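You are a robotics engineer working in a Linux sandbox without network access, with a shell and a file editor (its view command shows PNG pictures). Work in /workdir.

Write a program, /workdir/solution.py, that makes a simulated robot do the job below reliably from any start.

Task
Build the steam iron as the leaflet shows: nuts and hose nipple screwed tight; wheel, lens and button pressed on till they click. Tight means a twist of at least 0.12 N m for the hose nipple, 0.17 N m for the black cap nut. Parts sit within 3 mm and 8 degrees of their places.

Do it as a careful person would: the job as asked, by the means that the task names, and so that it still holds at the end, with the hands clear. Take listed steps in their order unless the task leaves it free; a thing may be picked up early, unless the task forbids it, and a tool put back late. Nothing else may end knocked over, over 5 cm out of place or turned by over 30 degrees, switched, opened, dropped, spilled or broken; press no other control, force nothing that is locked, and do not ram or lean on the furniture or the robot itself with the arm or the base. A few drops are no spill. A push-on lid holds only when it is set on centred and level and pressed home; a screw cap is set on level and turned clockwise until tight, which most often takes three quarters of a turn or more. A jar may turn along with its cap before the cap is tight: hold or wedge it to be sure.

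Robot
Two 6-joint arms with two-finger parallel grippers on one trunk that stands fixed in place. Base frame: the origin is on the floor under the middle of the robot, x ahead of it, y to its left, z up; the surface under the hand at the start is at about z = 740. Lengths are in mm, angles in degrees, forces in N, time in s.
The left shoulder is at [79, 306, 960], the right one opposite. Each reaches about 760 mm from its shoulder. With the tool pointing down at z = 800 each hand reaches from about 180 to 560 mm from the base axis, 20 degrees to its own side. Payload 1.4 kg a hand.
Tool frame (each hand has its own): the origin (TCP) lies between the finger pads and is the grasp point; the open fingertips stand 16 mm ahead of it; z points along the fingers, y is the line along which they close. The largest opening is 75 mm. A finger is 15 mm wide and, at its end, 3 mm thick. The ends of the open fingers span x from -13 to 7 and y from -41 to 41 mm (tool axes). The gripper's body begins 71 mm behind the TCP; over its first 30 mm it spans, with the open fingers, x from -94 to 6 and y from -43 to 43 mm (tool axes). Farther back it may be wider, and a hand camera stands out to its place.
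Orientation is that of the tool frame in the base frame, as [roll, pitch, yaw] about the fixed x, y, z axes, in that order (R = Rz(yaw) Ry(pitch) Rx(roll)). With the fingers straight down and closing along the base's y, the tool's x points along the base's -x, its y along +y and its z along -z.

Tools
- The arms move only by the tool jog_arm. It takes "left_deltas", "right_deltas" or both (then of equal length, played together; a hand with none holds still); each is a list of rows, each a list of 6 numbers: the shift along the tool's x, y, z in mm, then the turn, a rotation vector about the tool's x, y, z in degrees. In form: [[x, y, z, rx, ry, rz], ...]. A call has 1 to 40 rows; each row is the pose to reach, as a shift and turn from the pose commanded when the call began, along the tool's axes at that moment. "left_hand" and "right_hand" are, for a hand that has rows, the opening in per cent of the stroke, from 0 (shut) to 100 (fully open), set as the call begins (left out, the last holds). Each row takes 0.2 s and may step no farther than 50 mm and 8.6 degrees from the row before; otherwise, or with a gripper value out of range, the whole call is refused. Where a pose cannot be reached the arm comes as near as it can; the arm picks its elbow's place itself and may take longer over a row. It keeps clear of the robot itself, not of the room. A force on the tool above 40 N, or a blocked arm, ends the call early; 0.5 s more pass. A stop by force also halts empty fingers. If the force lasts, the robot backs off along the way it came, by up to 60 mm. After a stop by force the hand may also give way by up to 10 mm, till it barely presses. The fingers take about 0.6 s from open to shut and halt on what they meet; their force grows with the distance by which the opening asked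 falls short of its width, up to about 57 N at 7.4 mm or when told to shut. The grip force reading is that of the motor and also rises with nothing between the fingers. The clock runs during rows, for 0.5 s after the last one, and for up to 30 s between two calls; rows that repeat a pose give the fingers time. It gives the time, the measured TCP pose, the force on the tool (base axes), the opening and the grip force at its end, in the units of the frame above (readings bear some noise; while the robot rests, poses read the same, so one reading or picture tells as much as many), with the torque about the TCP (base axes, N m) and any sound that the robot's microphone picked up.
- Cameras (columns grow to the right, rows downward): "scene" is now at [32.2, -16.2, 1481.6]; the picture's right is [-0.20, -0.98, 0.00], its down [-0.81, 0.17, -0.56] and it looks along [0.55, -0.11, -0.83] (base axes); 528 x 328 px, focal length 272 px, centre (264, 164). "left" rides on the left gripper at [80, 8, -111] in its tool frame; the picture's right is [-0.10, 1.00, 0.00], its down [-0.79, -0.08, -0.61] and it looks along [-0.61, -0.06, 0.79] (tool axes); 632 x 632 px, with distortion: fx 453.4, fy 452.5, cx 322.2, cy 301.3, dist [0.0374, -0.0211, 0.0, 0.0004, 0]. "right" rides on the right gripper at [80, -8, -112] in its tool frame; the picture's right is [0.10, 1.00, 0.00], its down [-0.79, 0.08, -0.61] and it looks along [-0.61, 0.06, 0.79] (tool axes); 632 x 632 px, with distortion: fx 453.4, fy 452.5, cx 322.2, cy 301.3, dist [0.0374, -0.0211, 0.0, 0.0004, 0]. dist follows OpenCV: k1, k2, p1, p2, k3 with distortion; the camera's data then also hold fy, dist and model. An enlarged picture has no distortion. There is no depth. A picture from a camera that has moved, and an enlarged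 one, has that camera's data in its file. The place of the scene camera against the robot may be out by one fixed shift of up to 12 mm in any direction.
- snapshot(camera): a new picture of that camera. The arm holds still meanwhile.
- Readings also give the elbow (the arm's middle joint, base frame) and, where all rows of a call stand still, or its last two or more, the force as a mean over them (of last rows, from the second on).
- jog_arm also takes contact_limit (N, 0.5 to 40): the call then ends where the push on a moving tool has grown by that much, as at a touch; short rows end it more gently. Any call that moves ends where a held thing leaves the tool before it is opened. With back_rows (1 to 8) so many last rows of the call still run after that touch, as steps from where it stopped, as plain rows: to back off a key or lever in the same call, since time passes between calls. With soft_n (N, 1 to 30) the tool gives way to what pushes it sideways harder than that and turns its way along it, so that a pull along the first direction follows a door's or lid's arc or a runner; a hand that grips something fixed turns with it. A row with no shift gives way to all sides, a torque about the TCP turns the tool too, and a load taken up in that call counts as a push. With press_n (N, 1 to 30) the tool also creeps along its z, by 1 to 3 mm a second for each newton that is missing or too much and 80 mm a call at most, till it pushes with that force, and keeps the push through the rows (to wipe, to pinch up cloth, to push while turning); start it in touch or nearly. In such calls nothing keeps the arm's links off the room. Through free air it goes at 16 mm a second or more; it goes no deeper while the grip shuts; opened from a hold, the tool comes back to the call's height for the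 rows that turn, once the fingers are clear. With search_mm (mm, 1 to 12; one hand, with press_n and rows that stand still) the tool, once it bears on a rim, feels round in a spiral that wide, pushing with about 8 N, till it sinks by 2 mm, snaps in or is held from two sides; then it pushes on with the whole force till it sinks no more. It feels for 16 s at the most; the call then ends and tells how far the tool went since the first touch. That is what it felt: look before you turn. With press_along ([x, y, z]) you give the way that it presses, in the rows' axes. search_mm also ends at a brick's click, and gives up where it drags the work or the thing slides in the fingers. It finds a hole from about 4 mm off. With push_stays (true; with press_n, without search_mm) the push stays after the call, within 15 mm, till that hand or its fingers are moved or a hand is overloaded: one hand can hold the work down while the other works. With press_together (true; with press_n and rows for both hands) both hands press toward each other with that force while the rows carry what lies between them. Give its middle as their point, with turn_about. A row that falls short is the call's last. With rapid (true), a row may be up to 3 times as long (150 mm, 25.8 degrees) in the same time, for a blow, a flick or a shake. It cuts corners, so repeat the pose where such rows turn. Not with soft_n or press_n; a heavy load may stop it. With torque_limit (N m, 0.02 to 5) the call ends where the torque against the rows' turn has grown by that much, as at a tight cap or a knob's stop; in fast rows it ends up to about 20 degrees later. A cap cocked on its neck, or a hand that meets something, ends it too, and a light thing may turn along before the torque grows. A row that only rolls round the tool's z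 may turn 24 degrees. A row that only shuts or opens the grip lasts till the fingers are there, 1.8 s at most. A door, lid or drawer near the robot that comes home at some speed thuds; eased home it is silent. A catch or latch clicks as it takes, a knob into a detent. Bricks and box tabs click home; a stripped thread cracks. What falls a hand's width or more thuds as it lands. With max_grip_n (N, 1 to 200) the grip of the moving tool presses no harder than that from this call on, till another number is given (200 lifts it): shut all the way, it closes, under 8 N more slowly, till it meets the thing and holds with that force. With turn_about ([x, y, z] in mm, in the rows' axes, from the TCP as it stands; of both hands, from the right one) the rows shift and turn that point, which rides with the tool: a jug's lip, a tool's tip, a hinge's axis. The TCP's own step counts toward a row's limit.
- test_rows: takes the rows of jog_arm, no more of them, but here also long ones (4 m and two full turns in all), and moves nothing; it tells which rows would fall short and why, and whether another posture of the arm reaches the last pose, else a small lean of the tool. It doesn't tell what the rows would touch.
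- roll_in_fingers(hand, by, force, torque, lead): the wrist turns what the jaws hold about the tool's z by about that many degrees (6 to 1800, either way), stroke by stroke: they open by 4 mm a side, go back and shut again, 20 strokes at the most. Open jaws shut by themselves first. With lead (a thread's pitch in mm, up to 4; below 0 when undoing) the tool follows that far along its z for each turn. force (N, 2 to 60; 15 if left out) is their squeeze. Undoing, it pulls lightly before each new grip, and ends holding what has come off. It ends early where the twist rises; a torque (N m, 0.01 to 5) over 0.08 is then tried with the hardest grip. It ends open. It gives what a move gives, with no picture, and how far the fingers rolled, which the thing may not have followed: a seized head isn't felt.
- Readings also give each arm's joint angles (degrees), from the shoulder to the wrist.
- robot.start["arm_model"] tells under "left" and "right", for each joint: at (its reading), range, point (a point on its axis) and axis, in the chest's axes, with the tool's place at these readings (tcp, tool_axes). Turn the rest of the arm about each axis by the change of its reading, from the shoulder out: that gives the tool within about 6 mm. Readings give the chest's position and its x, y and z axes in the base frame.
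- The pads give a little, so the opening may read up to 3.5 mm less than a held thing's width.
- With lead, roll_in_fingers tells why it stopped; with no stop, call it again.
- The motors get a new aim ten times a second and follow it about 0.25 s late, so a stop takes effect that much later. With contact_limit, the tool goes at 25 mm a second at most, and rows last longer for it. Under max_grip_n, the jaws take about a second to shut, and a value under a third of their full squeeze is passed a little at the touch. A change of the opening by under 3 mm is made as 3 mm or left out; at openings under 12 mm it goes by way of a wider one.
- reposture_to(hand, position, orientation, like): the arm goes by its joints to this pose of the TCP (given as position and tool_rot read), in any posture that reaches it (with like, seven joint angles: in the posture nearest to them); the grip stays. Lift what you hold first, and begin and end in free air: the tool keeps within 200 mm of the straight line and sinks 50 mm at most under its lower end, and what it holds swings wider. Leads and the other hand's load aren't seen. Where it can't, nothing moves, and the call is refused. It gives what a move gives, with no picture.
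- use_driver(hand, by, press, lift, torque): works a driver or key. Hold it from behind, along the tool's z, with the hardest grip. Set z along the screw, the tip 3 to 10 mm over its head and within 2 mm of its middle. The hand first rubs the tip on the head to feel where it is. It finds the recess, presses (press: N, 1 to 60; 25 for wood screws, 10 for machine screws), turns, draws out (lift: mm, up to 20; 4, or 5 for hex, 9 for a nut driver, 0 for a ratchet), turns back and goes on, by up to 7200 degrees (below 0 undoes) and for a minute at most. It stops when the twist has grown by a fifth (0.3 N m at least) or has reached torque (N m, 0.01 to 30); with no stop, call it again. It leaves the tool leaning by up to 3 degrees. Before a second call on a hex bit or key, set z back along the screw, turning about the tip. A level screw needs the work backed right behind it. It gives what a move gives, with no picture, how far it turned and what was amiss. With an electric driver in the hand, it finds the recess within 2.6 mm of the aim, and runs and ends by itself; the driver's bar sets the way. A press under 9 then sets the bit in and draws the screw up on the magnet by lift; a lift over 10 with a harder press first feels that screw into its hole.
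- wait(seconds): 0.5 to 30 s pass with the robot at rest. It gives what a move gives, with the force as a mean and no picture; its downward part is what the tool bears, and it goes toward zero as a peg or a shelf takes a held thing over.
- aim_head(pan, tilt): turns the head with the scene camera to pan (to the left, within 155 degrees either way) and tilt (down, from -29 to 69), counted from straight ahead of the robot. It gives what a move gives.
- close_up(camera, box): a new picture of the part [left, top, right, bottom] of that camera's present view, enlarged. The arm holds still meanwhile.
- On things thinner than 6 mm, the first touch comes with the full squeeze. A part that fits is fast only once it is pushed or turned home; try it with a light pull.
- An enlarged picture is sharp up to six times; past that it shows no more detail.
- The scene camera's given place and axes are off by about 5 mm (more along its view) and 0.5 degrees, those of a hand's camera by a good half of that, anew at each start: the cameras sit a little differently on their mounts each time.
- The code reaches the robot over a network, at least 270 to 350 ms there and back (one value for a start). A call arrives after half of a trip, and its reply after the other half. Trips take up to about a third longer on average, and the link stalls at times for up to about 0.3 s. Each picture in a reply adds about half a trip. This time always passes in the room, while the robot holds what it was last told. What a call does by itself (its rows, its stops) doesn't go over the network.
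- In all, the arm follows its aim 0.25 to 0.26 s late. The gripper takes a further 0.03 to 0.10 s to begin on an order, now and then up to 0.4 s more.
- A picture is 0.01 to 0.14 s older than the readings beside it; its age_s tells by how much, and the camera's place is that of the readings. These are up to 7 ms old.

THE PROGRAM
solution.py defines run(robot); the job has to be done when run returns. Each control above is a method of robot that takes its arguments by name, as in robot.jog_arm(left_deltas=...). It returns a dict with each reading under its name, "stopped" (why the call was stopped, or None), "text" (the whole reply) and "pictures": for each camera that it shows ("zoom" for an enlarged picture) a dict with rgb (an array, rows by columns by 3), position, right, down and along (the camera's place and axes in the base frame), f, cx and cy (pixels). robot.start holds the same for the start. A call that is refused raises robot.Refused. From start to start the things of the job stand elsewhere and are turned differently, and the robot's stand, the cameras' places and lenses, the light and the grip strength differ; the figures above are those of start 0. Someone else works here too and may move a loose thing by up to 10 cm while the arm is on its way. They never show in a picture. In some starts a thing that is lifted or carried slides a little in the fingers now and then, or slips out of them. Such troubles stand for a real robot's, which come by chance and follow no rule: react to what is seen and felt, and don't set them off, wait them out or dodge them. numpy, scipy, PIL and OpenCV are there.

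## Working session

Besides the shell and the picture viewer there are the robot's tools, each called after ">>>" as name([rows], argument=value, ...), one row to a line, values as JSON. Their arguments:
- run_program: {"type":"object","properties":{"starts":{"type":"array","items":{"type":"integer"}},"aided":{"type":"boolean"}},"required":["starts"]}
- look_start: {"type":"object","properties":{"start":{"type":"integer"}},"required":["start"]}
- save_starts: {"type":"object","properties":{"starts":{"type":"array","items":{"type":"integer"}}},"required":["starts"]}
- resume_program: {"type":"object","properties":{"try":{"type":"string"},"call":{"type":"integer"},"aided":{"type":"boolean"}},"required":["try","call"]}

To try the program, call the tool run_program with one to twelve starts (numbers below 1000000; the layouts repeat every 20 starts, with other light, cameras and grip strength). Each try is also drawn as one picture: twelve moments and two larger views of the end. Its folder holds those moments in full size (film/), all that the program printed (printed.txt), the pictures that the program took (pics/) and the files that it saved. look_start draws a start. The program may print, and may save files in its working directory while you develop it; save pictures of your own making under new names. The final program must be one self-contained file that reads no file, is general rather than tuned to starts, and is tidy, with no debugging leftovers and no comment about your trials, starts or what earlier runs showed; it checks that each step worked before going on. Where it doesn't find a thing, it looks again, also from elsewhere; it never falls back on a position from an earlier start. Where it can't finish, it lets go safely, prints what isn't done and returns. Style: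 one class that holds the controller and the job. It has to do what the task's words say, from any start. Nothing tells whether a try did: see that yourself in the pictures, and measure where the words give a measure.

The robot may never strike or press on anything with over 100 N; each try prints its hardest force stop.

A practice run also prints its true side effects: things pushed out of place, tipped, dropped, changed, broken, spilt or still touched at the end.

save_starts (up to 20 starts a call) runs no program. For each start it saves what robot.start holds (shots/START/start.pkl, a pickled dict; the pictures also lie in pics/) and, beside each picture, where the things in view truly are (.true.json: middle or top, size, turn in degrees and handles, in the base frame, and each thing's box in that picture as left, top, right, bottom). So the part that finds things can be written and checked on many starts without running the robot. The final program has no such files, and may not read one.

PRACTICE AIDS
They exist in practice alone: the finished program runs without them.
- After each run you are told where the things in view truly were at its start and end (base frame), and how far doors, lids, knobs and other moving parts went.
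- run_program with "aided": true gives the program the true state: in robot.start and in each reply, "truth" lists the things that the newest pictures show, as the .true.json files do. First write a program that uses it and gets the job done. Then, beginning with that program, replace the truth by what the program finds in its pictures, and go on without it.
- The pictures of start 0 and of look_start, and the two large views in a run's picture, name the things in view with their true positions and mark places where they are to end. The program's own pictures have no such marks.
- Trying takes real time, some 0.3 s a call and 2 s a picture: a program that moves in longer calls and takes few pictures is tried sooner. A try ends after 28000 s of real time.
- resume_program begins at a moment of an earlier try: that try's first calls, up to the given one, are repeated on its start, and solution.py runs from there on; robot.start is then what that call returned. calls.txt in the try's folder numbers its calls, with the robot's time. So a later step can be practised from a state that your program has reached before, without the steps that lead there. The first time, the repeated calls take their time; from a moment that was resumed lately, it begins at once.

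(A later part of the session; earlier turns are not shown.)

```bash
cd /workdir; ls -R runs | head -60; cat runs/002_start7/calls.txt; head -c 1500 runs/002_start7/printed.txt
```

```text
runs:
002_start7

runs/002_start7:
calls.txt
film
film.png
leaf_a.png
leaf_all.png
leaf_b.png
leaf_c.png
leaf_d.png
pics
printed.txt
sole.png
solution.py
trayr.png

runs/002_start7/film:
00_0s.png
01_0s.png
02_0s.png
03_0s.png
04_0s.png
05_0s.png
06_5s.png
07_5s.png
08_5s.png
09_5s.png
10_5s.png
11_5s.png

runs/002_start7/pics:
000_left.json
000_left.png
000_right.json
000_right.png
000_scene.json
000_scene.png
001_zoom.json
001_zoom.png
002_zoom.json
002_zoom.png
003_zoom.json
003_zoom.png
004_zoom.json
004_zoom.png
005_zoom.json
005_zoom.png
006_zoom.json
006_zoom.png
007_zoom.json
007_zoom.png
1 0.2 s close_up
2 0.8 s close_up
3 1.6 s close_up
4 2.3 s close_up
5 3.0 s close_up
6 3.8 s close_up
7 4.5 s close_up
dict_keys(['stopped', 'text', 'clock', 'left_position', 'left_tool_rot', 'left_ft_force', 'left_ft_torque', 'left_gripper_width', 'left_gripper_force', 'left_joint angles', 'left_elbow', 'right_position', 'right_tool_rot', 'right_ft_force', 'right_ft_torque', 'right_gripper_width', 'right_gripper_force', 'right_joint angles', 'right_elbow', 'chest position', 'chest axes', 'head pan, tilt', 'truth', 'pictures', 'arm_model'])
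[{'name': 'soleplate', 'centre': [518.0, 86.0, 811.0], 'size': [210.0, 112.0, 142.0], 'yaw': -96.0, 'tilt': 0, 'foot_top_z': [740.0, 881.0]}, {'name': 'heating element', 'centre': [555.0, 468.0, 755.0], 'size': [149.0, 67.0, 25.0], 'yaw': -90.0, 'tilt': 0, 'foot_top_z': [742.0, 767.0]}, {'name': 'pressure plate', 'centre': [463.0, 479.0, 748.0], 'size': [115.0, 52.0, 8.0], 'yaw': -90.0, 'tilt': 0, 'foot_top_z': [744.0, 752.0]}, {'name': 'thermal fuse', 'centre': [475.0, 361.0, 754.0], 'size': [12.0, 12.0, 21.0], 'yaw': -90.0, 'tilt': 0, 'foot_top_z': [744.0, 765.0]}, {'name': 'steel cover', 'centre': [574.0, -211.0, 771.0], 'size': [202.0, 106.0, 55.0], 'yaw': -90.0, 'tilt': 0, 'foot_top_z': [744.0, 798.0]}, {'name': 'cork handle', 'centre': [464.0, -185.0, 758.0], 'size': [153.0, 28.0, 28.0], 'yaw': -90.0, 'tilt': 0, 'foot_top_z': [744.0, 772.0]}, {'name': 'white spacer', 'centre': [395.0, 526.0, 752.0], 'size': [16.0, 15.0, 16.0], 'yaw': -90.0, 'tilt': 0, 'foot_top_z': [744.0, 760.0]}, {'name': 'handle post', 'centre': [385.0, -129.0, 766.0], 'size': [17
```

```bash
cd /workdir/runs/002_start7; python3 -c "
from PIL import Image
W=Image.new('RGB',(528*2,328*2))
for i,n in enumerate('abcd'):
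    W.paste(Image.open(f'leaf_{n}.png'),((i%2)*528,(i//2)*328))
W.resize((528*4,328*4),Image.LANCZOS).save('/tmp/leaf.png')
W=Image.new('RGB',(528*2,328*2))
for i,n in enumerate(['leaf_all','sole','trayr']):
    W.paste(Image.open(f'{n}.png'),((i%2)*528,(i//2)*328))
W.resize((528*3,328*3),Image.LANCZOS).save('/tmp/o.png')
"
```

```text
(no output)
```

View /tmp/leaf.png

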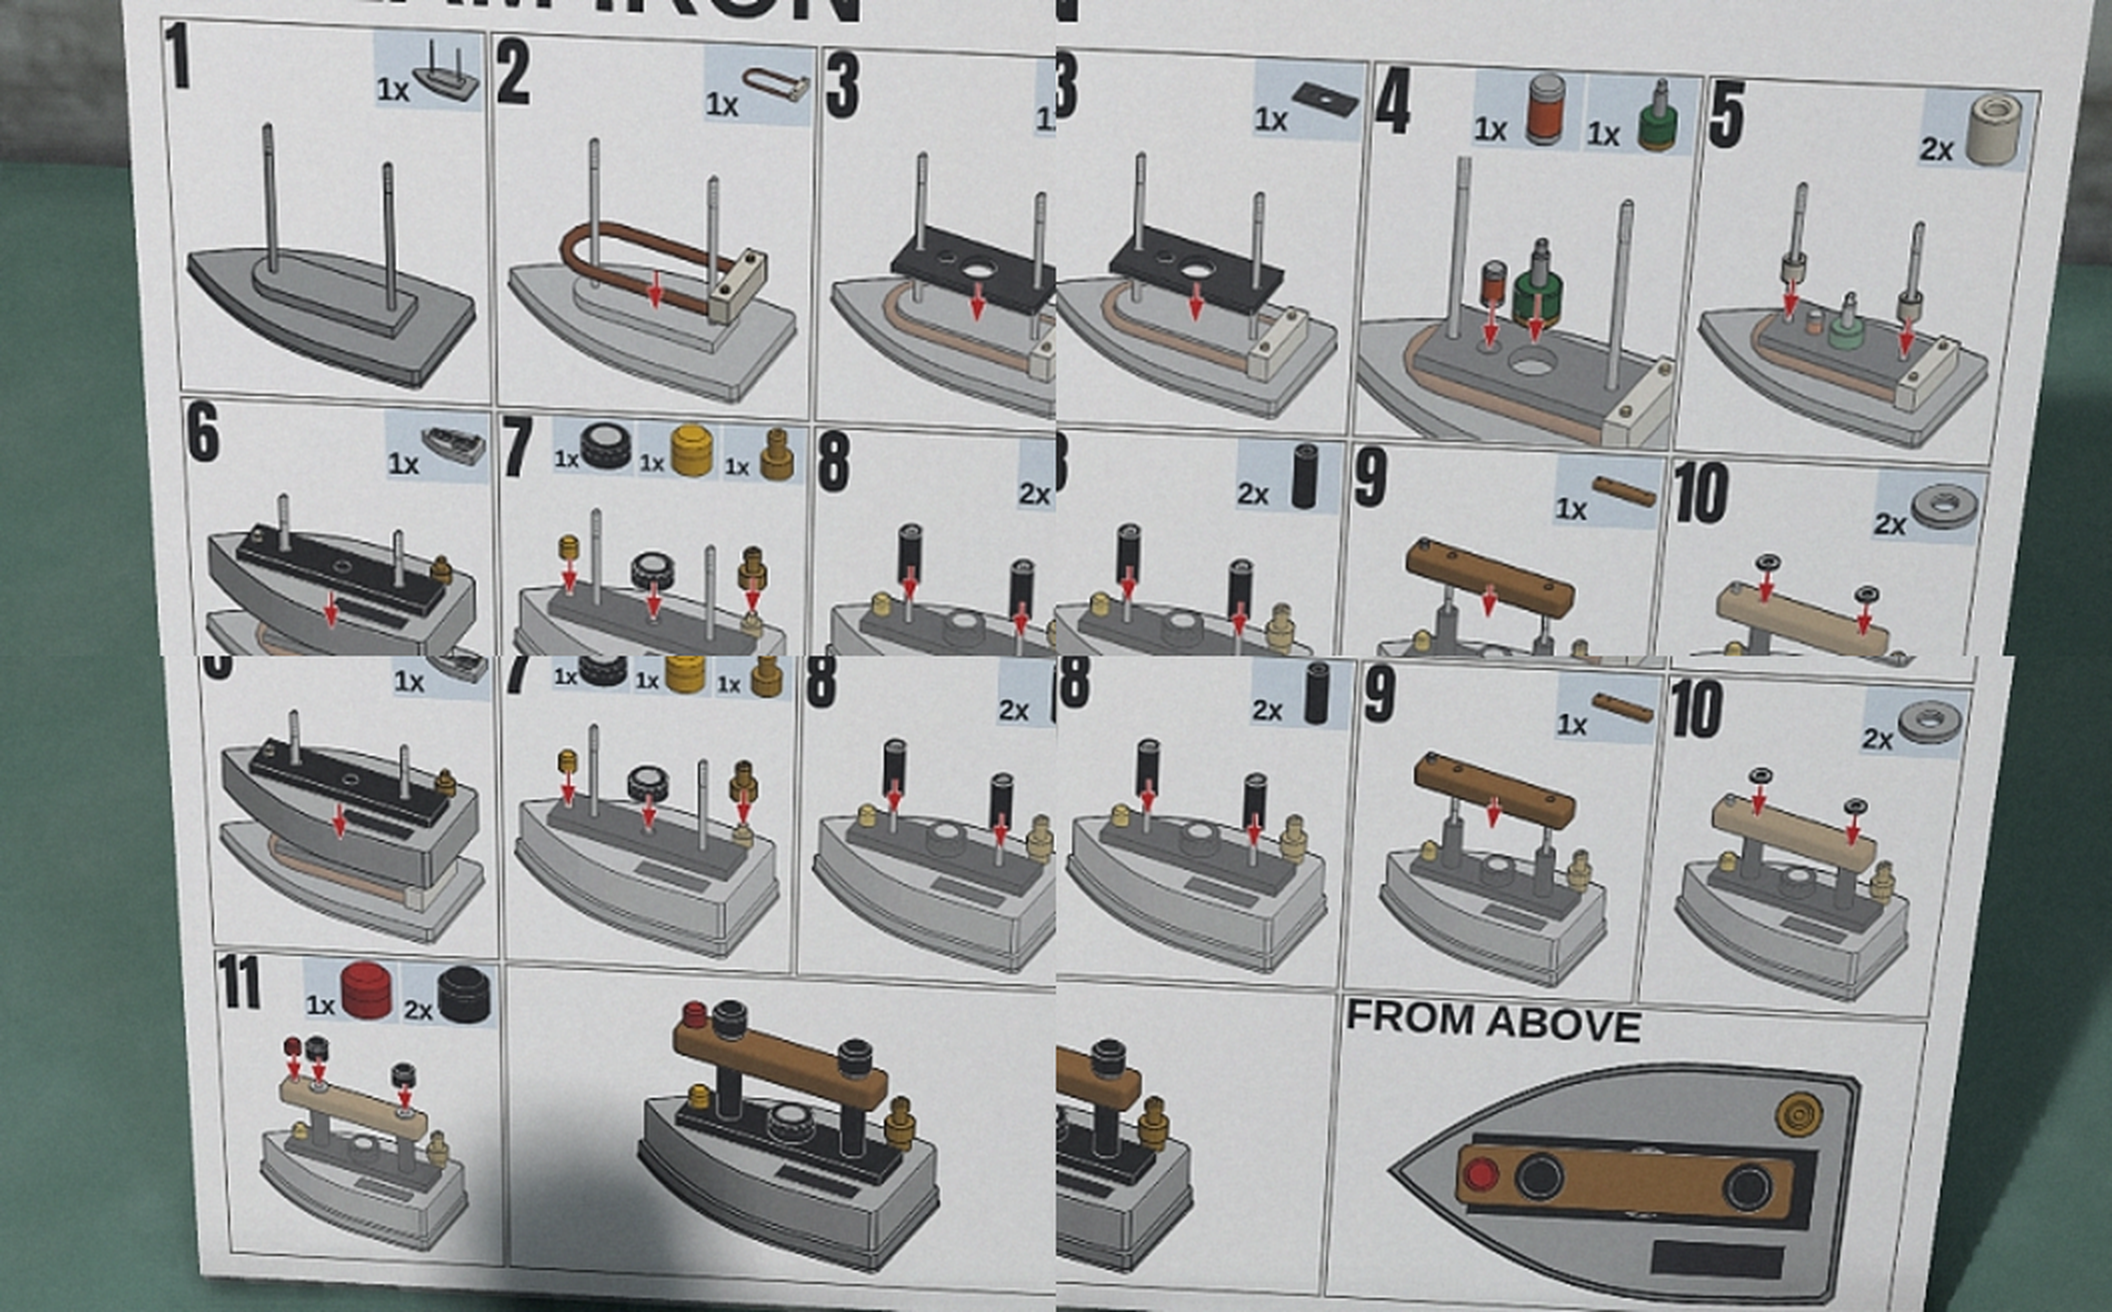

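View /tmp/o.png

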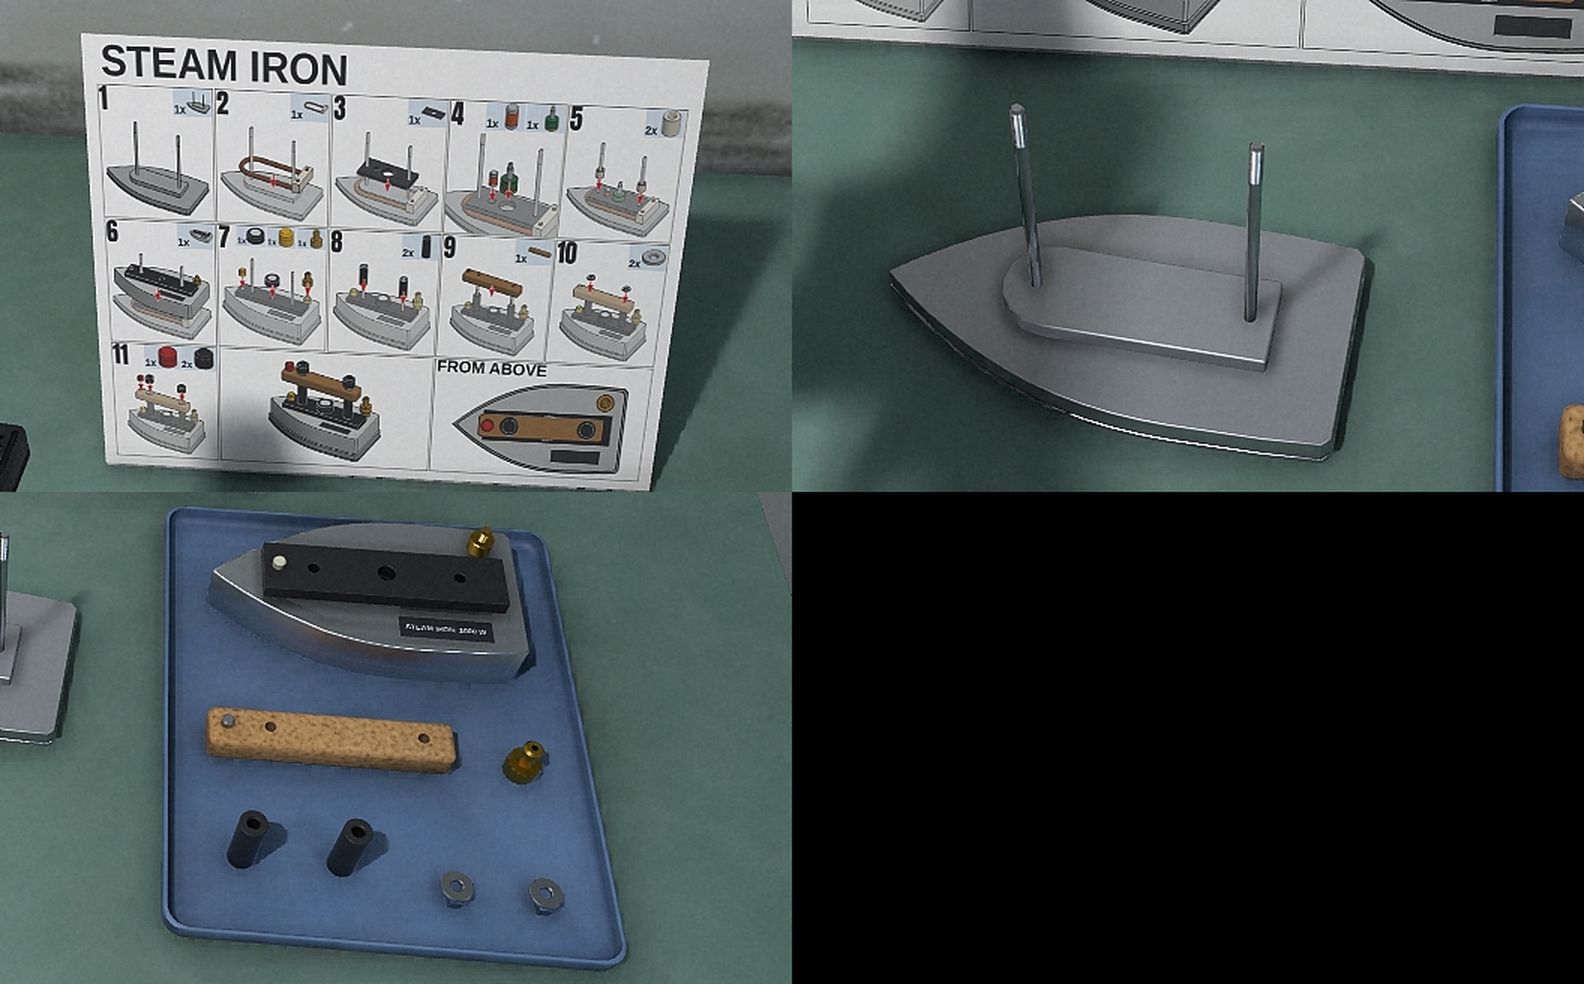

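View /workdir/runs/002_start7/film.png

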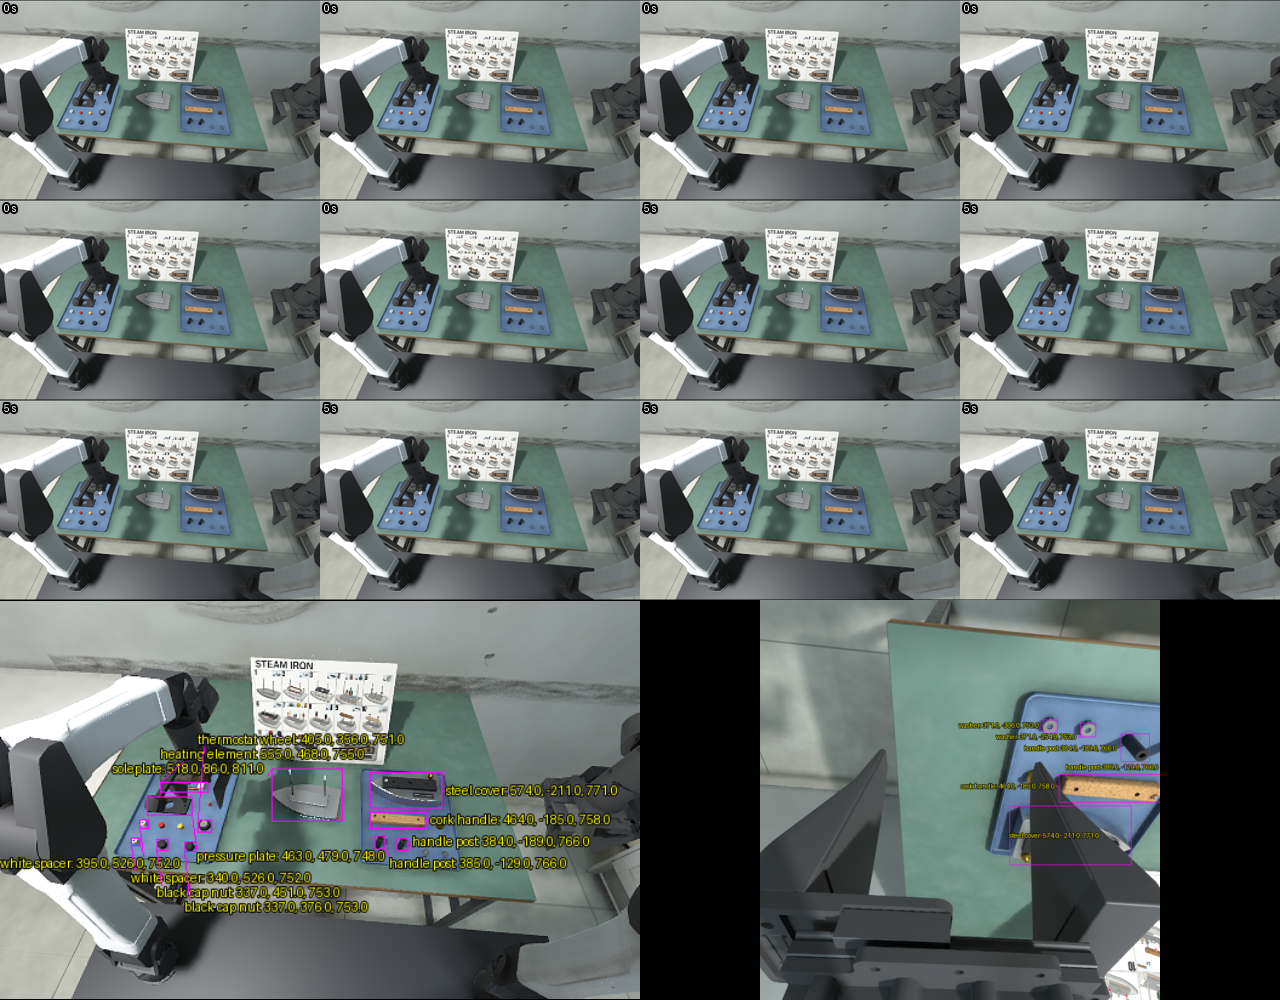

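```bash
cd /workdir
cat > solution.py <<'E'
import numpy as np, time
from scipy.spatial.transform import Rotation as Ro
np.set_printoptions(precision=2,suppress=True,linewidth=200)
def run(robot):
    s=robot.start
    t0=time.time()
    def show(tag,r,h='right'):
        print(tag,'t',r['clock'],'real',round(time.time()-t0,1),r[h+'_position'],r[h+'_tool_rot'],r[h+'_ft_force'],r[h+'_joint angles'],r['stopped'],list(r.get('pictures',{})))
    show('start',s)
    r=robot.reposture_to(hand='right',position=[380,-120,930],orientation=[180,0,-150])
    print(r['text']); print(r.keys())
    show('rep',r)
    r=robot.wait(seconds=1); show('wait',r); print(r['text'])
    r=robot.jog_arm(right_deltas=[[0,0,0,0,0,0]]); show('zero',r); print(r['text'])
    for ax in range(3):
        for sg in (1,-1):
            for i in range(8):
                d=[0]*6; d[ax]=sg*1.0
                r=robot.jog_arm(right_deltas=[d]); show(f'ax{ax} {sg}',r)
    r=robot.test_rows(right_deltas=[[-400,0,0,0,0,0]]); print(r)
    r=robot.snapshot(camera='right'); print(r['text'],r.keys())
    r=robot.close_up(camera='right',box=[200,200,400,400]); print(r['text'],r.keys(),r['pictures']['zoom']['rgb'].shape); print(time.time()-t0)
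E
```

```text
(no output)
```

>>> run_program(starts=[7])

```text
start 7: the program ran to its end; ended at 60 s after 54 calls; force stops 0; side effects: none; picture: runs/003_start7/film.png
truly, at the start (base frame, mm): soleplate middle [518.0, 86.0, 811.0], turned -96.0 degrees; heating element middle [555.0, 468.0, 755.0], turned -90.0 degrees; pressure plate middle [463.0, 479.0, 748.0], turned -90.0 degrees; thermal fuse middle [475.0, 361.0, 754.0], turned -90.0 degrees; steel cover middle [574.0, -211.0, 771.0], turned -90.0 degrees; cork handle middle [464.0, -185.0, 758.0], turned -90.0 degrees; white spacer middle [395.0, 526.0, 752.0], turned -90.0 degrees; handle post middle [385.0, -129.0, 766.0], turned -90.0 degrees; washer middle [371.0, -254.0, 753.0], turned -90.0 degrees; white spacer middle [340.0, 526.0, 752.0], turned -90.0 degrees; handle post middle [384.0, -189.0, 766.0], turned -90.0 degrees; washer middle [371.0, -306.0, 753.0], turned -90.0 degrees; black cap nut middle [337.0, 451.0, 753.0], turned 90.0 degrees; black cap nut middle [337.0, 376.0, 753.0], turned 90.0 degrees; thermostat wheel middle [405.0, 356.0, 751.0], turned 90.0 degrees; yellow lamp lens middle [395.0, 421.0, 750.0], turned 90.0 degrees
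truly, at the end (base frame, mm): soleplate middle [518.0, 86.0, 811.0], turned -96.0 degrees; heating element middle [555.0, 468.0, 755.0], turned -90.0 degrees; pressure plate middle [463.0, 479.0, 748.0], turned -90.0 degrees; thermal fuse middle [475.0, 361.0, 754.0], turned -90.0 degrees; steel cover middle [574.0, -211.0, 771.0], turned -90.0 degrees; cork handle middle [464.0, -185.0, 758.0], turned -90.0 degrees; white spacer middle [395.0, 526.0, 752.0], turned -90.0 degrees; handle post middle [385.0, -129.0, 766.0], turned -90.0 degrees; white spacer middle [340.0, 526.0, 752.0], turned -90.0 degrees; handle post middle [384.0, -189.0, 766.0], turned -90.0 degrees; black cap nut middle [337.0, 451.0, 753.0], turned 90.0 degrees; black cap nut middle [337.0, 376.0, 753.0], turned 90.0 degrees; thermostat wheel middle [405.0, 356.0, 751.0], turned 90.0 degrees; yellow lamp lens middle [395.0, 421.0, 750.0], turned 90.0 degrees; hose nipple middle [459.0, -306.0, 758.0], turned 90.0 degrees; red steam button middle [395.0, 476.0, 750.0], turned 90.0 degrees
al 31.5 [376.9, -117.9, 932.7] [179.7, 0.3, -150.0] [-3.8, -2.1, 0.2] [29.7, 31.0, 0.0, 75.7, 72.9, 89.7, -0.3] None []
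ax2 1 t 44.4 real 32.2 [377.0, -117.9, 932.6] [179.7, 0.3, -150.0] [-3.3, -1.3, 0.0] [29.7, 31.0, 0.0, 75.7, 72.9, 89.7, -0.3] None []
ax2 1 t 45.6 real 33.2 [377.1, -118.1, 932.5] [179.7, 0.3, -150.0] [-0.5, 0.5, 1.4] [29.7, 31.1, 0.0, 75.7, 72.9, 89.7, -0.3] None []
ax2 1 t 46.7 real 33.9 [377.4, -117.9, 932.3] [179.7, 0.4, -150.0] [-1.3, -0.3, 1.5] [29.7, 31.1, 0.0, 75.7, 72.8, 89.7, -0.3] None []
ax2 1 t 47.8 real 34.7 [378.3, -117.6, 932.1] [179.7, 0.6, -150.0] [-0.5, 0.9, 2.9] [29.7, 31.1, 0.0, 75.8, 72.5, 89.7, -0.3] None []
ax2 1 t 48.9 real 35.5 [378.6, -117.4, 931.9] [179.7, 0.8, -150.0] [0.8, 1.1, 2.6] [29.7, 31.1, 0.0, 75.8, 72.4, 89.7, -0.3] None []
ax2 -1 t 50.0 real 36.3 [378.7, -117.5, 931.8] [179.7, 0.7, -150.0] [-0.1, 1.5, 1.3] [29.7, 31.1, 0.0, 75.8, 72.4, 89.7, -0.3] None []
ax2 -1 t 51.2 real 37.2 [378.6, -117.6, 931.7] [179.7, 0.7, -150.0] [-1.1, 1.6, 2.1] [29.7, 31.1, 0.0, 75.8, 72.4, 89.7, -0.3] None []
ax2 -1 t 52.3 real 38.0 [378.6, -117.6, 931.7] [179.7, 0.7, -150.1] [-1.3, -1.0, 0.4] [29.7, 31.1, 0.0, 75.8, 72.4, 89.7, -0.3] None []
ax2 -1 t 53.5 real 38.9 [378.6, -117.7, 931.6] [179.7, 0.7, -150.1] [-1.3, -0.8, 1.0] [29.7, 31.1, 0.0, 75.8, 72.4, 89.7, -0.3] None []
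ax2 -1 t 54.6 real 39.7 [378.5, -117.7, 931.6] [179.7, 0.7, -150.1] [-2.5, -1.4, 0.3] [29.7, 31.1, 0.0, 75.8, 72.5, 89.7, -0.3] None []
ax2 -1 t 55.7 real 40.4 [378.5, -117.7, 931.6] [179.7, 0.6, -150.0] [-2.6, -1.5, 0.7] [29.7, 31.1, 0.0, 75.8, 72.5, 89.7, -0.3] None []
ax2 -1 t 56.9 real 41.4 [378.6, -117.9, 931.7] [179.7, 0.6, -150.1] [-3.2, -2.0, -2.0] [29.6, 31.1, 0.0, 75.8, 72.5, 89.7, -0.3] None []
ax2 -1 t 58.0 real 42.2 [378.6, -118.0, 931.7] [179.7, 0.6, -150.1] [-4.0, -1.5, -0.7] [29.6, 31.1, 0.0, 75.8, 72.5, 89.7, -0.3] None []
{'stopped': None, 'text': 'right hand would fall short: row 1 (row 1: joint 4 at its end (1 is at the shoulder); short by 332.0 mm and 0.0 degrees; no clear posture reaches the last pose from here)', 'right hand would fall short': 'row 1 (row 1: joint 4 at its end (1 is at the shoulder); short by 332.0 mm and 0.0 degrees; no clear posture reaches the last pose from here)', 'pictures': {}}
taken dict_keys(['stopped', 'text', 'taken', 'pictures'])
3.16 times; it has an f, cx and cy of its own dict_keys(['stopped', 'text', '3.16 times; it has an f, cx and cy of its own', 'pictures']) (632, 632, 3)
44.915438652038574
```

```bash
cd /workdir; cat runs/003*/printed.txt | cut -c1-420
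```

```text
start t 0.0 real 0.0 [287.4, -424.0, 1005.9] [-179.6, -0.9, 179.1] [1.1, -1.1, 0.4] [-24.3, 6.6, 0.0, 91.9, 82.2, 90.7, -23.3] None ['scene', 'right', 'left']
clock: 1.6
left_position: [352.7, 278.9, 959.6]
left_tool_rot: [179.2, 0.1, 179.7]
left_ft_force: [0.7, 0.2, 0.4]
left_ft_torque: [0.02, -0.01, -0.01]
left_gripper_width: 75.0
left_gripper_force: 0.0
left_joint angles: [4.0, 14.4, 0.0, 93.0, 72.6, 90.8, 3.7]
left_elbow: [145.1, 294.2, 1216.0]
right_position: [372.6, -120.5, 931.3]
right_tool_rot: [179.6, -0.7, -147.6]
right_ft_force: [-9.2, -4.5, -2.9]
right_ft_torque: [-0.01, 0.03, 0.09]
right_gripper_width: 75.0
right_gripper_force: 0.1
right_joint angles: [30.0, 30.8, 0.0, 76.5, 73.4, 89.6, -2.4]
right_elbow: [195.1, -222.0, 1187.0]
chest position: [-0.1, -0.1, 960.1]
chest axes: [[1.0, 0.0001, 0.0], [-0.0001, 1.0, 0.0], [0.0, 0.0, 1.0]]
head pan, tilt: [3.9, 56.0]
dict_keys(['stopped', 'text', 'clock', 'left_position', 'left_tool_rot', 'left_ft_force', 'left_ft_torque', 'left_gripper_width', 'left_gripper_force', 'left_joint angles', 'left_elbow', 'right_position', 'right_tool_rot', 'right_ft_force', 'right_ft_torque', 'right_gripper_width', 'right_gripper_force', 'right_joint angles', 'right_elbow', 'chest position', 'chest axes', 'head pan, tilt', 'pictures'])
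rep t 1.6 real 1.2 [372.6, -120.5, 931.3] [179.6, -0.7, -147.6] [-9.2, -4.5, -2.9] [30.0, 30.8, 0.0, 76.5, 73.4, 89.6, -2.4] None []
wait t 3.6 real 2.5 [374.5, -120.0, 933.0] [179.6, -0.2, -148.9] [-5.6, -3.9, -1.8] [29.8, 30.9, 0.0, 76.0, 73.4, 89.6, -1.4] None []
clock: 3.6
left_position: [352.7, 278.6, 959.6]
left_tool_rot: [179.2, 0.1, 179.7]
left_ft_force: [-0.9, 0.2, -0.4]
left_mean force: [0.28, 0.24, 0.03]
left_ft_torque: [0.02, 0.04, 0.02]
left_gripper_width: 75.0
left_gripper_force: 0.0
left_joint angles: [4.1, 14.4, 0.0, 93.0, 72.6, 90.8, 3.7]
left_elbow: [145.1, 294.2, 1216.0]
right_position: [374.5, -120.0, 933.0]
right_tool_rot: [179.6, -0.2, -148.9]
right_ft_force: [-5.6, -3.9, -1.8]
right_mean force: [-6.62, -3.3, -1.71]
right_ft_torque: [0.03, 0.08, 0.1]
right_gripper_width: 75.0
right_gripper_force: 0.0
right_joint angles: [29.8, 30.9, 0.0, 76.0, 73.4, 89.6, -1.4]
right_elbow: [195.0, -223.0, 1187.0]
chest position: [-0.1, -0.1, 960.1]
chest axes: [[1.0, 0.0, 0.0], [0.0, 1.0, 0.0], [0.0, 0.0, 1.0]]
head pan, tilt: [3.9, 56.0]
zero t 4.7 real 3.3 [374.6, -120.0, 933.0] [179.6, -0.2, -148.9] [-6.8, -4.0, -1.8] [29.8, 30.9, 0.0, 76.0, 73.4, 89.6, -1.4] None []
clock: 4.7
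left_position: [352.7, 278.6, 959.6]
left_tool_rot: [179.2, 0.1, 179.7]
left_ft_force: [0.7, -1.0, -1.0]
left_mean force: [0.34, 0.35, 0.15]
left_ft_torque: [-0.01, 0.0, 0.01]
left_gripper_width: 75.0
left_gripper_force: 0.1
left_joint angles: [4.1, 14.4, 0.0, 93.0, 72.6, 90.8, 3.7]
left_elbow: [145.1, 294.2, 1216.0]
right_position: [374.6, -120.0, 933.0]
right_tool_rot: [179.6, -0.2, -148.9]
right_ft_force: [-6.8, -4.0, -1.8]
right_mean force: [-6.7, -3.02, -1.58]
right_ft_torque: [0.01, 0.08, 0.11]
right_gripper_width: 75.0
right_gripper_force: 0.0
right_joint angles: [29.8, 30.9, 0.0, 76.0, 73.4, 89.6, -1.4]
right_elbow: [195.0, -223.0, 1187.0]
right joints allow a turn about the tool's z of: [120.0, -120.0]
chest position: [-0.1, -0.1, 960.1]
chest axes: [[1.0, 0.0, 0.0], [0.0, 1.0, 0.0], [0.0, 0.0, 1.0]]
head pan, tilt: [3.9, 56.0]
ax0 1 t 5.8 real 4.1 [374.7, -120.1, 933.0] [179.6, -0.2, -148.9] [-6.1, -2.4, -1.5] [29.8, 30.9, 0.0, 76.0, 73.4, 89.6, -1.4] None []
ax0 1 t 6.9 real 5.1 [374.8, -120.1, 933.0] [179.6, -0.2, -148.9] [-3.1, -1.3, 0.0] [29.7, 30.9, 0.0, 76.0, 73.3, 89.6, -1.4] None []
ax0 1 t 8.0 real 5.8 [374.8, -120.1, 933.0] [179.6, -0.2, -148.9] [-1.3, -1.0, -0.6] [29.7, 30.9, 0.0, 76.0, 73.3, 89.6, -1.3] None []
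ax0 1 t 9.1 real 6.6 [374.8, -120.2, 933.0] [179.6, -0.2, -149.0] [2.2, 1.4, 1.3] [29.7, 30.8, 0.0, 76.0, 73.3, 89.6, -1.3] None []
ax0 1 t 10.2 real 7.4 [374.7, -120.3, 933.0] [179.6, -0.2, -149.0] [4.0, 2.7, 2.1] [29.7, 30.8, 0.0, 76.1, 73.3, 89.6, -1.3] None []
ax0 1 t 11.3 real 8.2 [373.5, -121.2, 931.0] [179.6, -0.5, -149.0] [4.3, 3.0, 2.1] [29.7, 30.8, 0.0, 76.6, 73.1, 89.6, -1.3] None []
ax0 1 t 12.4 real 9.2 [372.4, -121.6, 929.8] [179.6, -0.7, -149.0] [4.5, 2.6, 2.0] [29.7, 30.8, 0.0, 76.9, 73.0, 89.6, -1.3] None []
ax0 1 t 13.5 real 9.9 [371.7, -122.3, 928.4] [179.6, -0.9, -149.0] [5.0, 5.4, 1.6] [29.7, 30.8, 0.0, 77.3, 72.9, 89.6, -1.3] None []
ax0 -1 t 14.6 real 10.7 [371.7, -122.3, 928.4] [179.6, -0.9, -149.0] [2.3, 1.6, -0.3] [29.7, 30.8, 0.0, 77.3, 72.9, 89.6, -1.3] None []
ax0 -1 t 15.7 real 11.4 [371.7, -122.3, 928.3] [179.6, -0.9, -149.0] [2.9, 1.3, 1.0] [29.7, 30.8, 0.0, 77.3, 72.9, 89.6, -1.3] None []
ax0 -1 t 16.8 real 12.2 [371.8, -122.3, 928.3] [179.6, -0.9, -149.0] [-0.1, 0.6, -0.2] [29.7, 30.8, 0.0, 77.3, 72.9, 89.6, -1.3] None []
ax0 -1 t 17.9 real 13.1 [371.8, -122.4, 928.4] [179.6, -0.9, -149.1] [-2.7, -0.8, -1.8] [29.7, 30.8, 0.0, 77.2, 72.9, 89.6, -1.3] None []
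ax0 -1 t 19.0 real 13.9 [371.9, -122.4, 928.4] [179.6, -0.9, -149.1] [-5.7, -1.9, -3.0] [29.7, 30.8, 0.0, 77.2, 72.9, 89.6, -1.3] None []
ax0 -1 t 20.1 real 14.6 [372.2, -122.2, 928.7] [179.6, -0.8, -149.1] [-5.5, -3.2, -3.3] [29.7, 30.8, 0.0, 77.1, 72.9, 89.6, -1.3] None []
ax0 -1 t 21.3 real 15.4 [373.6, -121.6, 930.0] [179.6, -0.5, -149.1] [-8.0, -2.7, -2.4] [29.6, 30.9, 0.0, 76.7, 73.0, 89.7, -1.3] None []
ax0 -1 t 22.4 real 16.2 [374.9, -120.7, 931.2] [179.6, -0.2, -149.1] [-8.6, -4.0, -2.2] [29.6, 30.9, 0.0, 76.3, 73.0, 89.6, -1.3] None []
ax1 1 t 23.5 real 17.1 [376.3, -119.8, 932.5] [179.7, 0.1, -149.1] [-7.5, -4.8, -3.0] [29.7, 30.9, 0.0, 76.0, 73.0, 89.6, -1.2] None []
ax1 1 t 24.6 real 17.8 [376.1, -119.3, 932.5] [179.7, 0.2, -149.1] [-8.0, -4.3, -2.4] [29.7, 30.9, 0.0, 76.0, 73.0, 89.6, -1.1] None []
ax1 1 t 25.7 real 18.6 [375.9, -118.6, 932.5] [179.6, 0.2, -149.2] [-6.6, -3.9, -1.5] [29.8, 30.9, 0.0, 76.0, 73.0, 89.6, -1.0] None []
ax1 1 t 26.8 real 19.3 [375.5, -117.9, 932.5] [179.6, 0.2, -149.2] [-5.5, -3.4, -2.0] [29.9, 30.9, 0.0, 75.9, 72.9, 89.6, -0.8] None []
ax1 1 t 27.9 real 20.2 [375.4, -117.7, 932.5] [179.6, 0.2, -149.3] [-6.5, -4.8, -1.5] [29.9, 30.9, 0.0, 75.9, 73.0, 89.6, -0.7] None []
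ax1 1 t 29.1 real 21.2 [375.4, -117.4, 932.6] [179.6, 0.2, -149.5] [-6.8, -4.5, -3.8] [30.0, 30.9, 0.0, 75.9, 73.0, 89.6, -0.6] None []
ax1 1 t 30.1 real 21.9 [375.2, -117.0, 932.5] [179.6, 0.2, -149.5] [-4.9, -3.9, -1.5] [30.0, 30.9, 0.0, 75.9, 72.9, 89.6, -0.5] None []
ax1 1 t 31.2 real 22.6 [374.4, -115.6, 932.8] [179.6, 0.2, -149.5] [-6.7, -4.0, -2.1] [30.3, 30.9, 0.0, 75.9, 73.0, 89.6, -0.2] None []
ax1 -1 t 32.3 real 23.4 [374.5, -115.6, 932.8] [179.6, 0.3, -149.5] [-6.1, -4.0, -1.1] [30.3, 30.9, 0.0, 75.9, 72.9, 89.6, -0.2] None []
ax1 -1 t 33.4 real 24.1 [374.7, -115.9, 932.8] [179.6, 0.3, -149.6] [-3.8, -2.7, -1.6] [30.2, 30.9, 0.0, 75.9, 72.9, 89.6, -0.2] None []
ax1 -1 t 34.5 real 25.2 [375.0, -115.9, 932.7] [179.7, 0.3, -149.6] [-6.1, -4.2, -1.7] [30.2, 31.0, 0.0, 75.8, 73.0, 89.7, -0.2] None []
ax1 -1 t 35.6 real 25.9 [375.4, -116.4, 932.7] [179.7, 0.3, -149.7] [-6.2, -3.5, -1.3] [30.1, 31.0, 0.0, 75.8, 73.0, 89.7, -0.2] None []
ax1 -1 t 36.7 real 26.6 [375.7, -116.8, 932.7] [179.7, 0.3, -149.8] [-5.4, -3.4, -1.0] [30.0, 31.0, 0.0, 75.8, 73.0, 89.7, -0.2] None []
ax1 -1 t 37.9 real 27.4 [375.9, -117.1, 932.8] [179.7, 0.3, -149.8] [-5.6, -3.5, -1.9] [30.0, 31.0, 0.0, 75.8, 73.0, 89.7, -0.2] None []
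ax1 -1 t 39.0 real 28.2 [376.0, -117.1, 932.7] [179.7, 0.3, -149.8] [-4.0, -2.4, -1.2] [30.0, 31.0, 0.0, 75.7, 73.0, 89.7, -0.2] None []
ax1 -1 t 40.1 real 29.2 [376.3, -117.5, 932.7] [179.7, 0.3, -149.9] [-5.6, -2.4, -1.1] [29.9, 31.0, 0.0, 75.7, 73.0, 89.7, -0.3] None []
ax2 1 t 41.2 real 30.0 [376.4, -117.6, 932.7] [179.7, 0.3, -149.9] [-6.8, -2.9, -1.4] [29.8, 31.0, 0.0, 75.7, 73.0, 89.7, -0.3] None []
ax2 1 t 42.2 real 30.8 [376.9, -118.0, 932.7] [179.7, 0.3, -150.0] [-5.9, -2.9, -1.6] [29.7, 31.0, 0.0, 75.7, 73.0, 89.7, -0.3] None []
ax2 1 t 43.4 real 31.5 [376.9, -117.9, 932.7] [179.7, 0.3, -150.0] [-3.8, -2.1, 0.2] [29.7, 31.0, 0.0, 75.7, 72.9, 89.7, -0.3] None []
ax2 1 t 44.4 real 32.2 [377.0, -117.9, 932.6] [179.7, 0.3, -150.0] [-3.3, -1.3, 0.0] [29.7, 31.0, 0.0, 75.7, 72.9, 89.7, -0.3] None []
ax2 1 t 45.6 real 33.2 [377.1, -118.1, 932.5] [179.7, 0.3, -150.0] [-0.5, 0.5, 1.4] [29.7, 31.1, 0.0, 75.7, 72.9, 89.7, -0.3] None []
ax2 1 t 46.7 real 33.9 [377.4, -117.9, 932.3] [179.7, 0.4, -150.0] [-1.3, -0.3, 1.5] [29.7, 31.1, 0.0, 75.7, 72.8, 89.7, -0.3] None []
ax2 1 t 47.8 real 34.7 [378.3, -117.6, 932.1] [179.7, 0.6, -150.0] [-0.5, 0.9, 2.9] [29.7, 31.1, 0.0, 75.8, 72.5, 89.7, -0.3] None []
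ax2 1 t 48.9 real 35.5 [378.6, -117.4, 931.9] [179.7, 0.8, -150.0] [0.8, 1.1, 2.6] [29.7, 31.1, 0.0, 75.8, 72.4, 89.7, -0.3] None []
ax2 -1 t 50.0 real 36.3 [378.7, -117.5, 931.8] [179.7, 0.7, -150.0] [-0.1, 1.5, 1.3] [29.7, 31.1, 0.0, 75.8, 72.4, 89.7, -0.3] None []
ax2 -1 t 51.2 real 37.2 [378.6, -117.6, 931.7] [179.7, 0.7, -150.0] [-1.1, 1.6, 2.1] [29.7, 31.1, 0.0, 75.8, 72.4, 89.7, -0.3] None []
ax2 -1 t 52.3 real 38.0 [378.6, -117.6, 931.7] [179.7, 0.7, -150.1] [-1.3, -1.0, 0.4] [29.7, 31.1, 0.0, 75.8, 72.4, 89.7, -0.3] None []
ax2 -1 t 53.5 real 38.9 [378.6, -117.7, 931.6] [179.7, 0.7, -150.1] [-1.3, -0.8, 1.0] [29.7, 31.1, 0.0, 75.8, 72.4, 89.7, -0.3] None []
ax2 -1 t 54.6 real 39.7 [378.5, -117.7, 931.6] [179.7, 0.7, -150.1] [-2.5, -1.4, 0.3] [29.7, 31.1, 0.0, 75.8, 72.5, 89.7, -0.3] None []
ax2 -1 t 55.7 real 40.4 [378.5, -117.7, 931.6] [179.7, 0.6, -150.0] [-2.6, -1.5, 0.7] [29.7, 31.1, 0.0, 75.8, 72.5, 89.7, -0.3] None []
ax2 -1 t 56.9 real 41.4 [378.6, -117.9, 931.7] [179.7, 0.6, -150.1] [-3.2, -2.0, -2.0] [29.6, 31.1, 0.0, 75.8, 72.5, 89.7, -0.3] None []
ax2 -1 t 58.0 real 42.2 [378.6, -118.0, 931.7] [179.7, 0.6, -150.1] [-4.0, -1.5, -0.7] [29.6, 31.1, 0.0, 75.8, 72.5, 89.7, -0.3] None []
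{'stopped': None, 'text': 'right hand would fall short: row 1 (row 1: joint 4 at its end (1 is at the shoulder); short by 332.0 mm and 0.0 degrees; no clear posture reaches the last pose from here)', 'right hand would fall short': 'row 1 (row 1: joint 4 at its end (1 is at the shoulder); short by 332.0 mm and 0.0 degrees; no clear posture reaches the last pose from here)', 'pictures': {}}
taken dict_keys(['stopped', 'text', 'taken', 'pictures'])
3.16 times; it has an f, cx and cy of its own dict_keys(['stopped', 'text', '3.16 times; it has an f, cx and cy of its own', 'pictures']) (632, 632, 3)
44.915438652038574
```

```bash
mkdir -p /workdir/dev; cd /workdir; cat > dev/kin.py <<'E'
import numpy as np
from scipy.spatial.transform import Rotation
SIDE={'left':1.0,'right':-1.0}
UPPER, FORE, FORE_BEND, WRIST, HAND, HAND_OFF = 264.0, 252.24, np.radians(13.76), 74.0, 166.2, 43.7
def rot(v): return Rotation.from_rotvec(v).as_matrix()
def rotvec(R): return Rotation.from_matrix(R).as_rotvec()
def Rz(a): c,s=np.cos(a),np.sin(a); return np.array([[c,-s,0],[s,c,0],[0,0,1.]])
def Ry(a): c,s=np.cos(a),np.sin(a); return np.array([[c,0,s],[0,1.,0],[-s,0,c]])
def Rx(a): c,s=np.cos(a),np.sin(a); return np.array([[1.,0,0],[0,c,-s],[0,s,c]])
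def pose(R=None,p=(0,0,0)):
    T=np.eye(4)
    if R is not None: T[:3,:3]=R
    T[:3,3]=p; return T
def inv(T): return pose(T[:3,:3].T,-T[:3,:3].T@T[:3,3])
def fk(h,q):
    A=Rz(q[0]); b=np.array([60,300*SIDE[h],960.1])
    a1,a2,a3=q[1],q[1]+q[2]-FORE_BEND,q[1]+q[2]+q[3]
    r=20+UPPER*np.sin(a1)+FORE*np.sin(a2)+WRIST*np.sin(a3); z=UPPER*np.cos(a1)+FORE*np.cos(a2)+WRIST*np.cos(a3)
    R=A@Ry(a3)@Rx(q[4])@Rz(q[5])
    return pose(R,b+A@[r,0,z]+R@[HAND_OFF,0,HAND])
def ik(h,T):
    R=T[:3,:3]; P=T[:3,3]-R@[HAND_OFF,0,HAND]-[60,300*SIDE[h],960.1]
    q0=np.arctan2(P[1],P[0]); M=Rz(-q0)@R
    a3=np.arctan2(M[0,2],M[2,2])%(2*np.pi); q4=-np.arcsin(M[1,2]); q5=np.arctan2(M[1,0],M[1,1])
    r=np.hypot(P[0],P[1])-20-WRIST*np.sin(a3); z=P[2]-WRIST*np.cos(a3)
    c=(r*r+z*z-UPPER**2-FORE**2)/(2*UPPER*FORE)
    if abs(c)>1: return None
    b=np.arccos(c); a1=np.arctan2(r,z)-np.arctan2(FORE*np.sin(b),UPPER+FORE*np.cos(b))
    q2=b+FORE_BEND
    return np.array([q0,a1,q2,a3-a1-q2,q4,q5])
def read(r,h): return pose(Rotation.from_euler('xyz',r[h+'_tool_rot'],degrees=True).as_matrix(),r[h+'_position'])
def euler(T): return [float(v) for v in Rotation.from_matrix(T[:3,:3]).as_euler('xyz',degrees=True)]
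def row(T0,T):
    D=inv(T0)@T; return [float(v) for v in np.r_[D[:3,3],np.degrees(rotvec(D[:3,:3]))]]
def tool(p,yaw,tilt=0):
    return pose(Rz(np.radians(yaw))@Ry(np.pi-np.radians(tilt)),p)
E
cat > /tmp/t.py <<'E'
import sys,pickle; sys.path.insert(0,'/workdir/dev')
from kin import *
np.set_printoptions(precision=2,suppress=True,linewidth=200)
for i in range(0,20,4):
    s=pickle.load(open(f'/workdir/shots/{i}/start.pkl','rb'))
    for h in SIDE:
        T=read(s,h); q=ik(h,T); print(i,h,np.degrees(q),s['arm_model'][h]['at'],np.abs(fk(h,q)-T).max().round(6), s['chest position'])
E
python3 /tmp/t.py
```

```text
0 left [ 18.92   7.19 101.96  71.96  -0.79  18.31] [-18.91, 7.27, 0.0, 101.85, 71.98, 90.74, -18.31] 0.0 [-0.0, -0.0, 960.1]
0 right [13.83 10.37 97.95 71.61 -0.7  13.33] [13.84, 10.41, 0.0, 97.88, 71.65, 89.34, 13.37] 0.0 [-0.0, -0.0, 960.1]
4 left [-11.79   8.35  87.43  84.85   0.43 -11.49] [11.77, 8.46, 0.0, 87.24, 84.96, 89.57, 11.51] 0.0 [0.1, 0.2, 960.0]
4 right [43.82 15.88 91.01 73.16  0.78 43.03] [43.81, 15.93, 0.0, 90.9, 73.18, 90.82, 42.96] 0.0 [0.1, 0.2, 960.0]
8 left [-44.81  17.66  88.25  73.73  -0.63 -43.81] [44.77, 17.68, 0.0, 88.18, 73.76, 90.64, 43.77] 0.0 [0.1, 0.1, 959.9]
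8 right [18.8  17.29 89.29 73.51 -0.66 18.4 ] [18.75, 17.33, 0.0, 89.2, 73.53, 89.33, 18.39] 0.0 [0.1, 0.1, 959.9]
12 left [-30.27  13.56  93.58  72.28   0.82 -29.48] [30.25, 13.66, 0.0, 93.43, 72.38, 89.19, 29.47] 0.0 [0.1, 0.1, 960.0]
12 right [41.46 10.57 88.74 80.55 -0.01 40.26] [41.42, 10.66, 0.0, 88.57, 80.61, 89.97, 40.24] 0.0 [0.1, 0.1, 960.0]
16 left [ 36.97   6.19 103.32  71.19  -0.39  36.17] [-36.89, 6.21, 0.0, 103.3, 71.15, 90.41, -36.12] 0.0 [-0.0, -0.1, 960.2]
16 right [-29.81   5.42  96.78  78.15   0.2  -29.21] [-29.86, 5.44, 0.0, 96.67, 78.22, 90.16, -29.26] 0.0 [-0.0, -0.1, 960.2]
```

>>> save_starts(starts=[26,31,51,1011])

```text
shots/26: start.pkl, pics/000_scene.true.json, pics/000_right.true.json, pics/000_left.true.json
shots/31: start.pkl, pics/000_scene.true.json, pics/000_right.true.json, pics/000_left.true.json
shots/51: start.pkl, pics/000_scene.true.json, pics/000_right.true.json, pics/000_left.true.json
shots/1011: start.pkl, pics/000_scene.true.json, pics/000_right.true.json, pics/000_left.true.json
```

```bash
cd /workdir; python3 - <<'E'
import json,glob
for i in [6,26,11,31,51,1011]:
    d={}
    for c in ['scene','left','right']:
        for t in json.load(open(f'shots/{i}/pics/000_{c}.true.json'))['things']:
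            d[(t['name'],tuple(t['centre']))]=t
    print(i,'; '.join(f"{k[0]} {[int(x) for x in k[1]]} {t['yaw']:.0f}" for k,t in sorted(d.items()) if k[0] in('thermostat','soleplate','steel cover')))
sz={}
for f in glob.glob('shots/*/pics/*.true.json'):
    for t in json.load(open(f))['things']: sz[t['name']]=(t['size'],t['foot_top_z'],[k for k in t if k not in('name','centre','size','yaw','tilt','foot_top_z','box')])
for k,v in sz.items(): print(k,v)
E
```

```text
6 soleplate [588, -114, 811] -139; steel cover [674, -435, 771] -94; thermostat [791, 192, 763] -16
26 soleplate [588, -114, 811] -139; steel cover [674, -435, 771] -94; thermostat [791, 192, 763] -16
11 soleplate [498, 19, 811] 154; steel cover [582, -232, 771] 89; thermostat [808, 230, 763] 133
31 soleplate [498, 19, 811] 154; steel cover [582, -232, 771] 89; thermostat [808, 230, 763] 133
51 soleplate [498, 19, 811] 154; steel cover [582, -232, 771] 89; thermostat [808, 230, 763] 133
1011 soleplate [498, 19, 811] 154; steel cover [582, -232, 771] 89; thermostat [808, 230, 763] 133
soleplate ([210.0, 112.0, 142.0], [740.0, 881.0], [])
heating element ([149.0, 67.0, 25.0], [742.0, 767.0], [])
pressure plate ([115.0, 52.0, 8.0], [744.0, 752.0], [])
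thermostat ([25.0, 25.0, 45.0], [744.0, 789.0], [])
steel cover ([202.0, 106.0, 55.0], [744.0, 798.0], [])
cork handle ([153.0, 28.0, 28.0], [744.0, 772.0], [])
white spacer ([16.0, 15.0, 16.0], [744.0, 760.0], [])
handle post ([17.0, 16.0, 45.0], [744.0, 789.0], [])
washer ([19.0, 18.0, 3.0], [752.0, 755.0], [])
black cap nut ([23.0, 23.0, 18.0], [744.0, 762.0], [])
thermostat wheel ([32.0, 32.0, 14.0], [744.0, 758.0], [])
yellow lamp lens ([14.0, 14.0, 13.0], [744.0, 757.0], [])
hose nipple ([21.0, 21.0, 29.0], [744.0, 773.0], [])
thermal fuse ([12.0, 12.0, 21.0], [744.0, 765.0], [])
red steam button ([16.0, 16.0, 13.0], [744.0, 757.0], [])
iron cover tray ([266.0, 320.0, 16.0], [740.0, 756.0], [])
iron element tray ([266.0, 320.0, 16.0], [740.0, 756.0], [])
iron leaflet ([420.0, 193.0, 265.0], [740.0, 1005.0], [])
```

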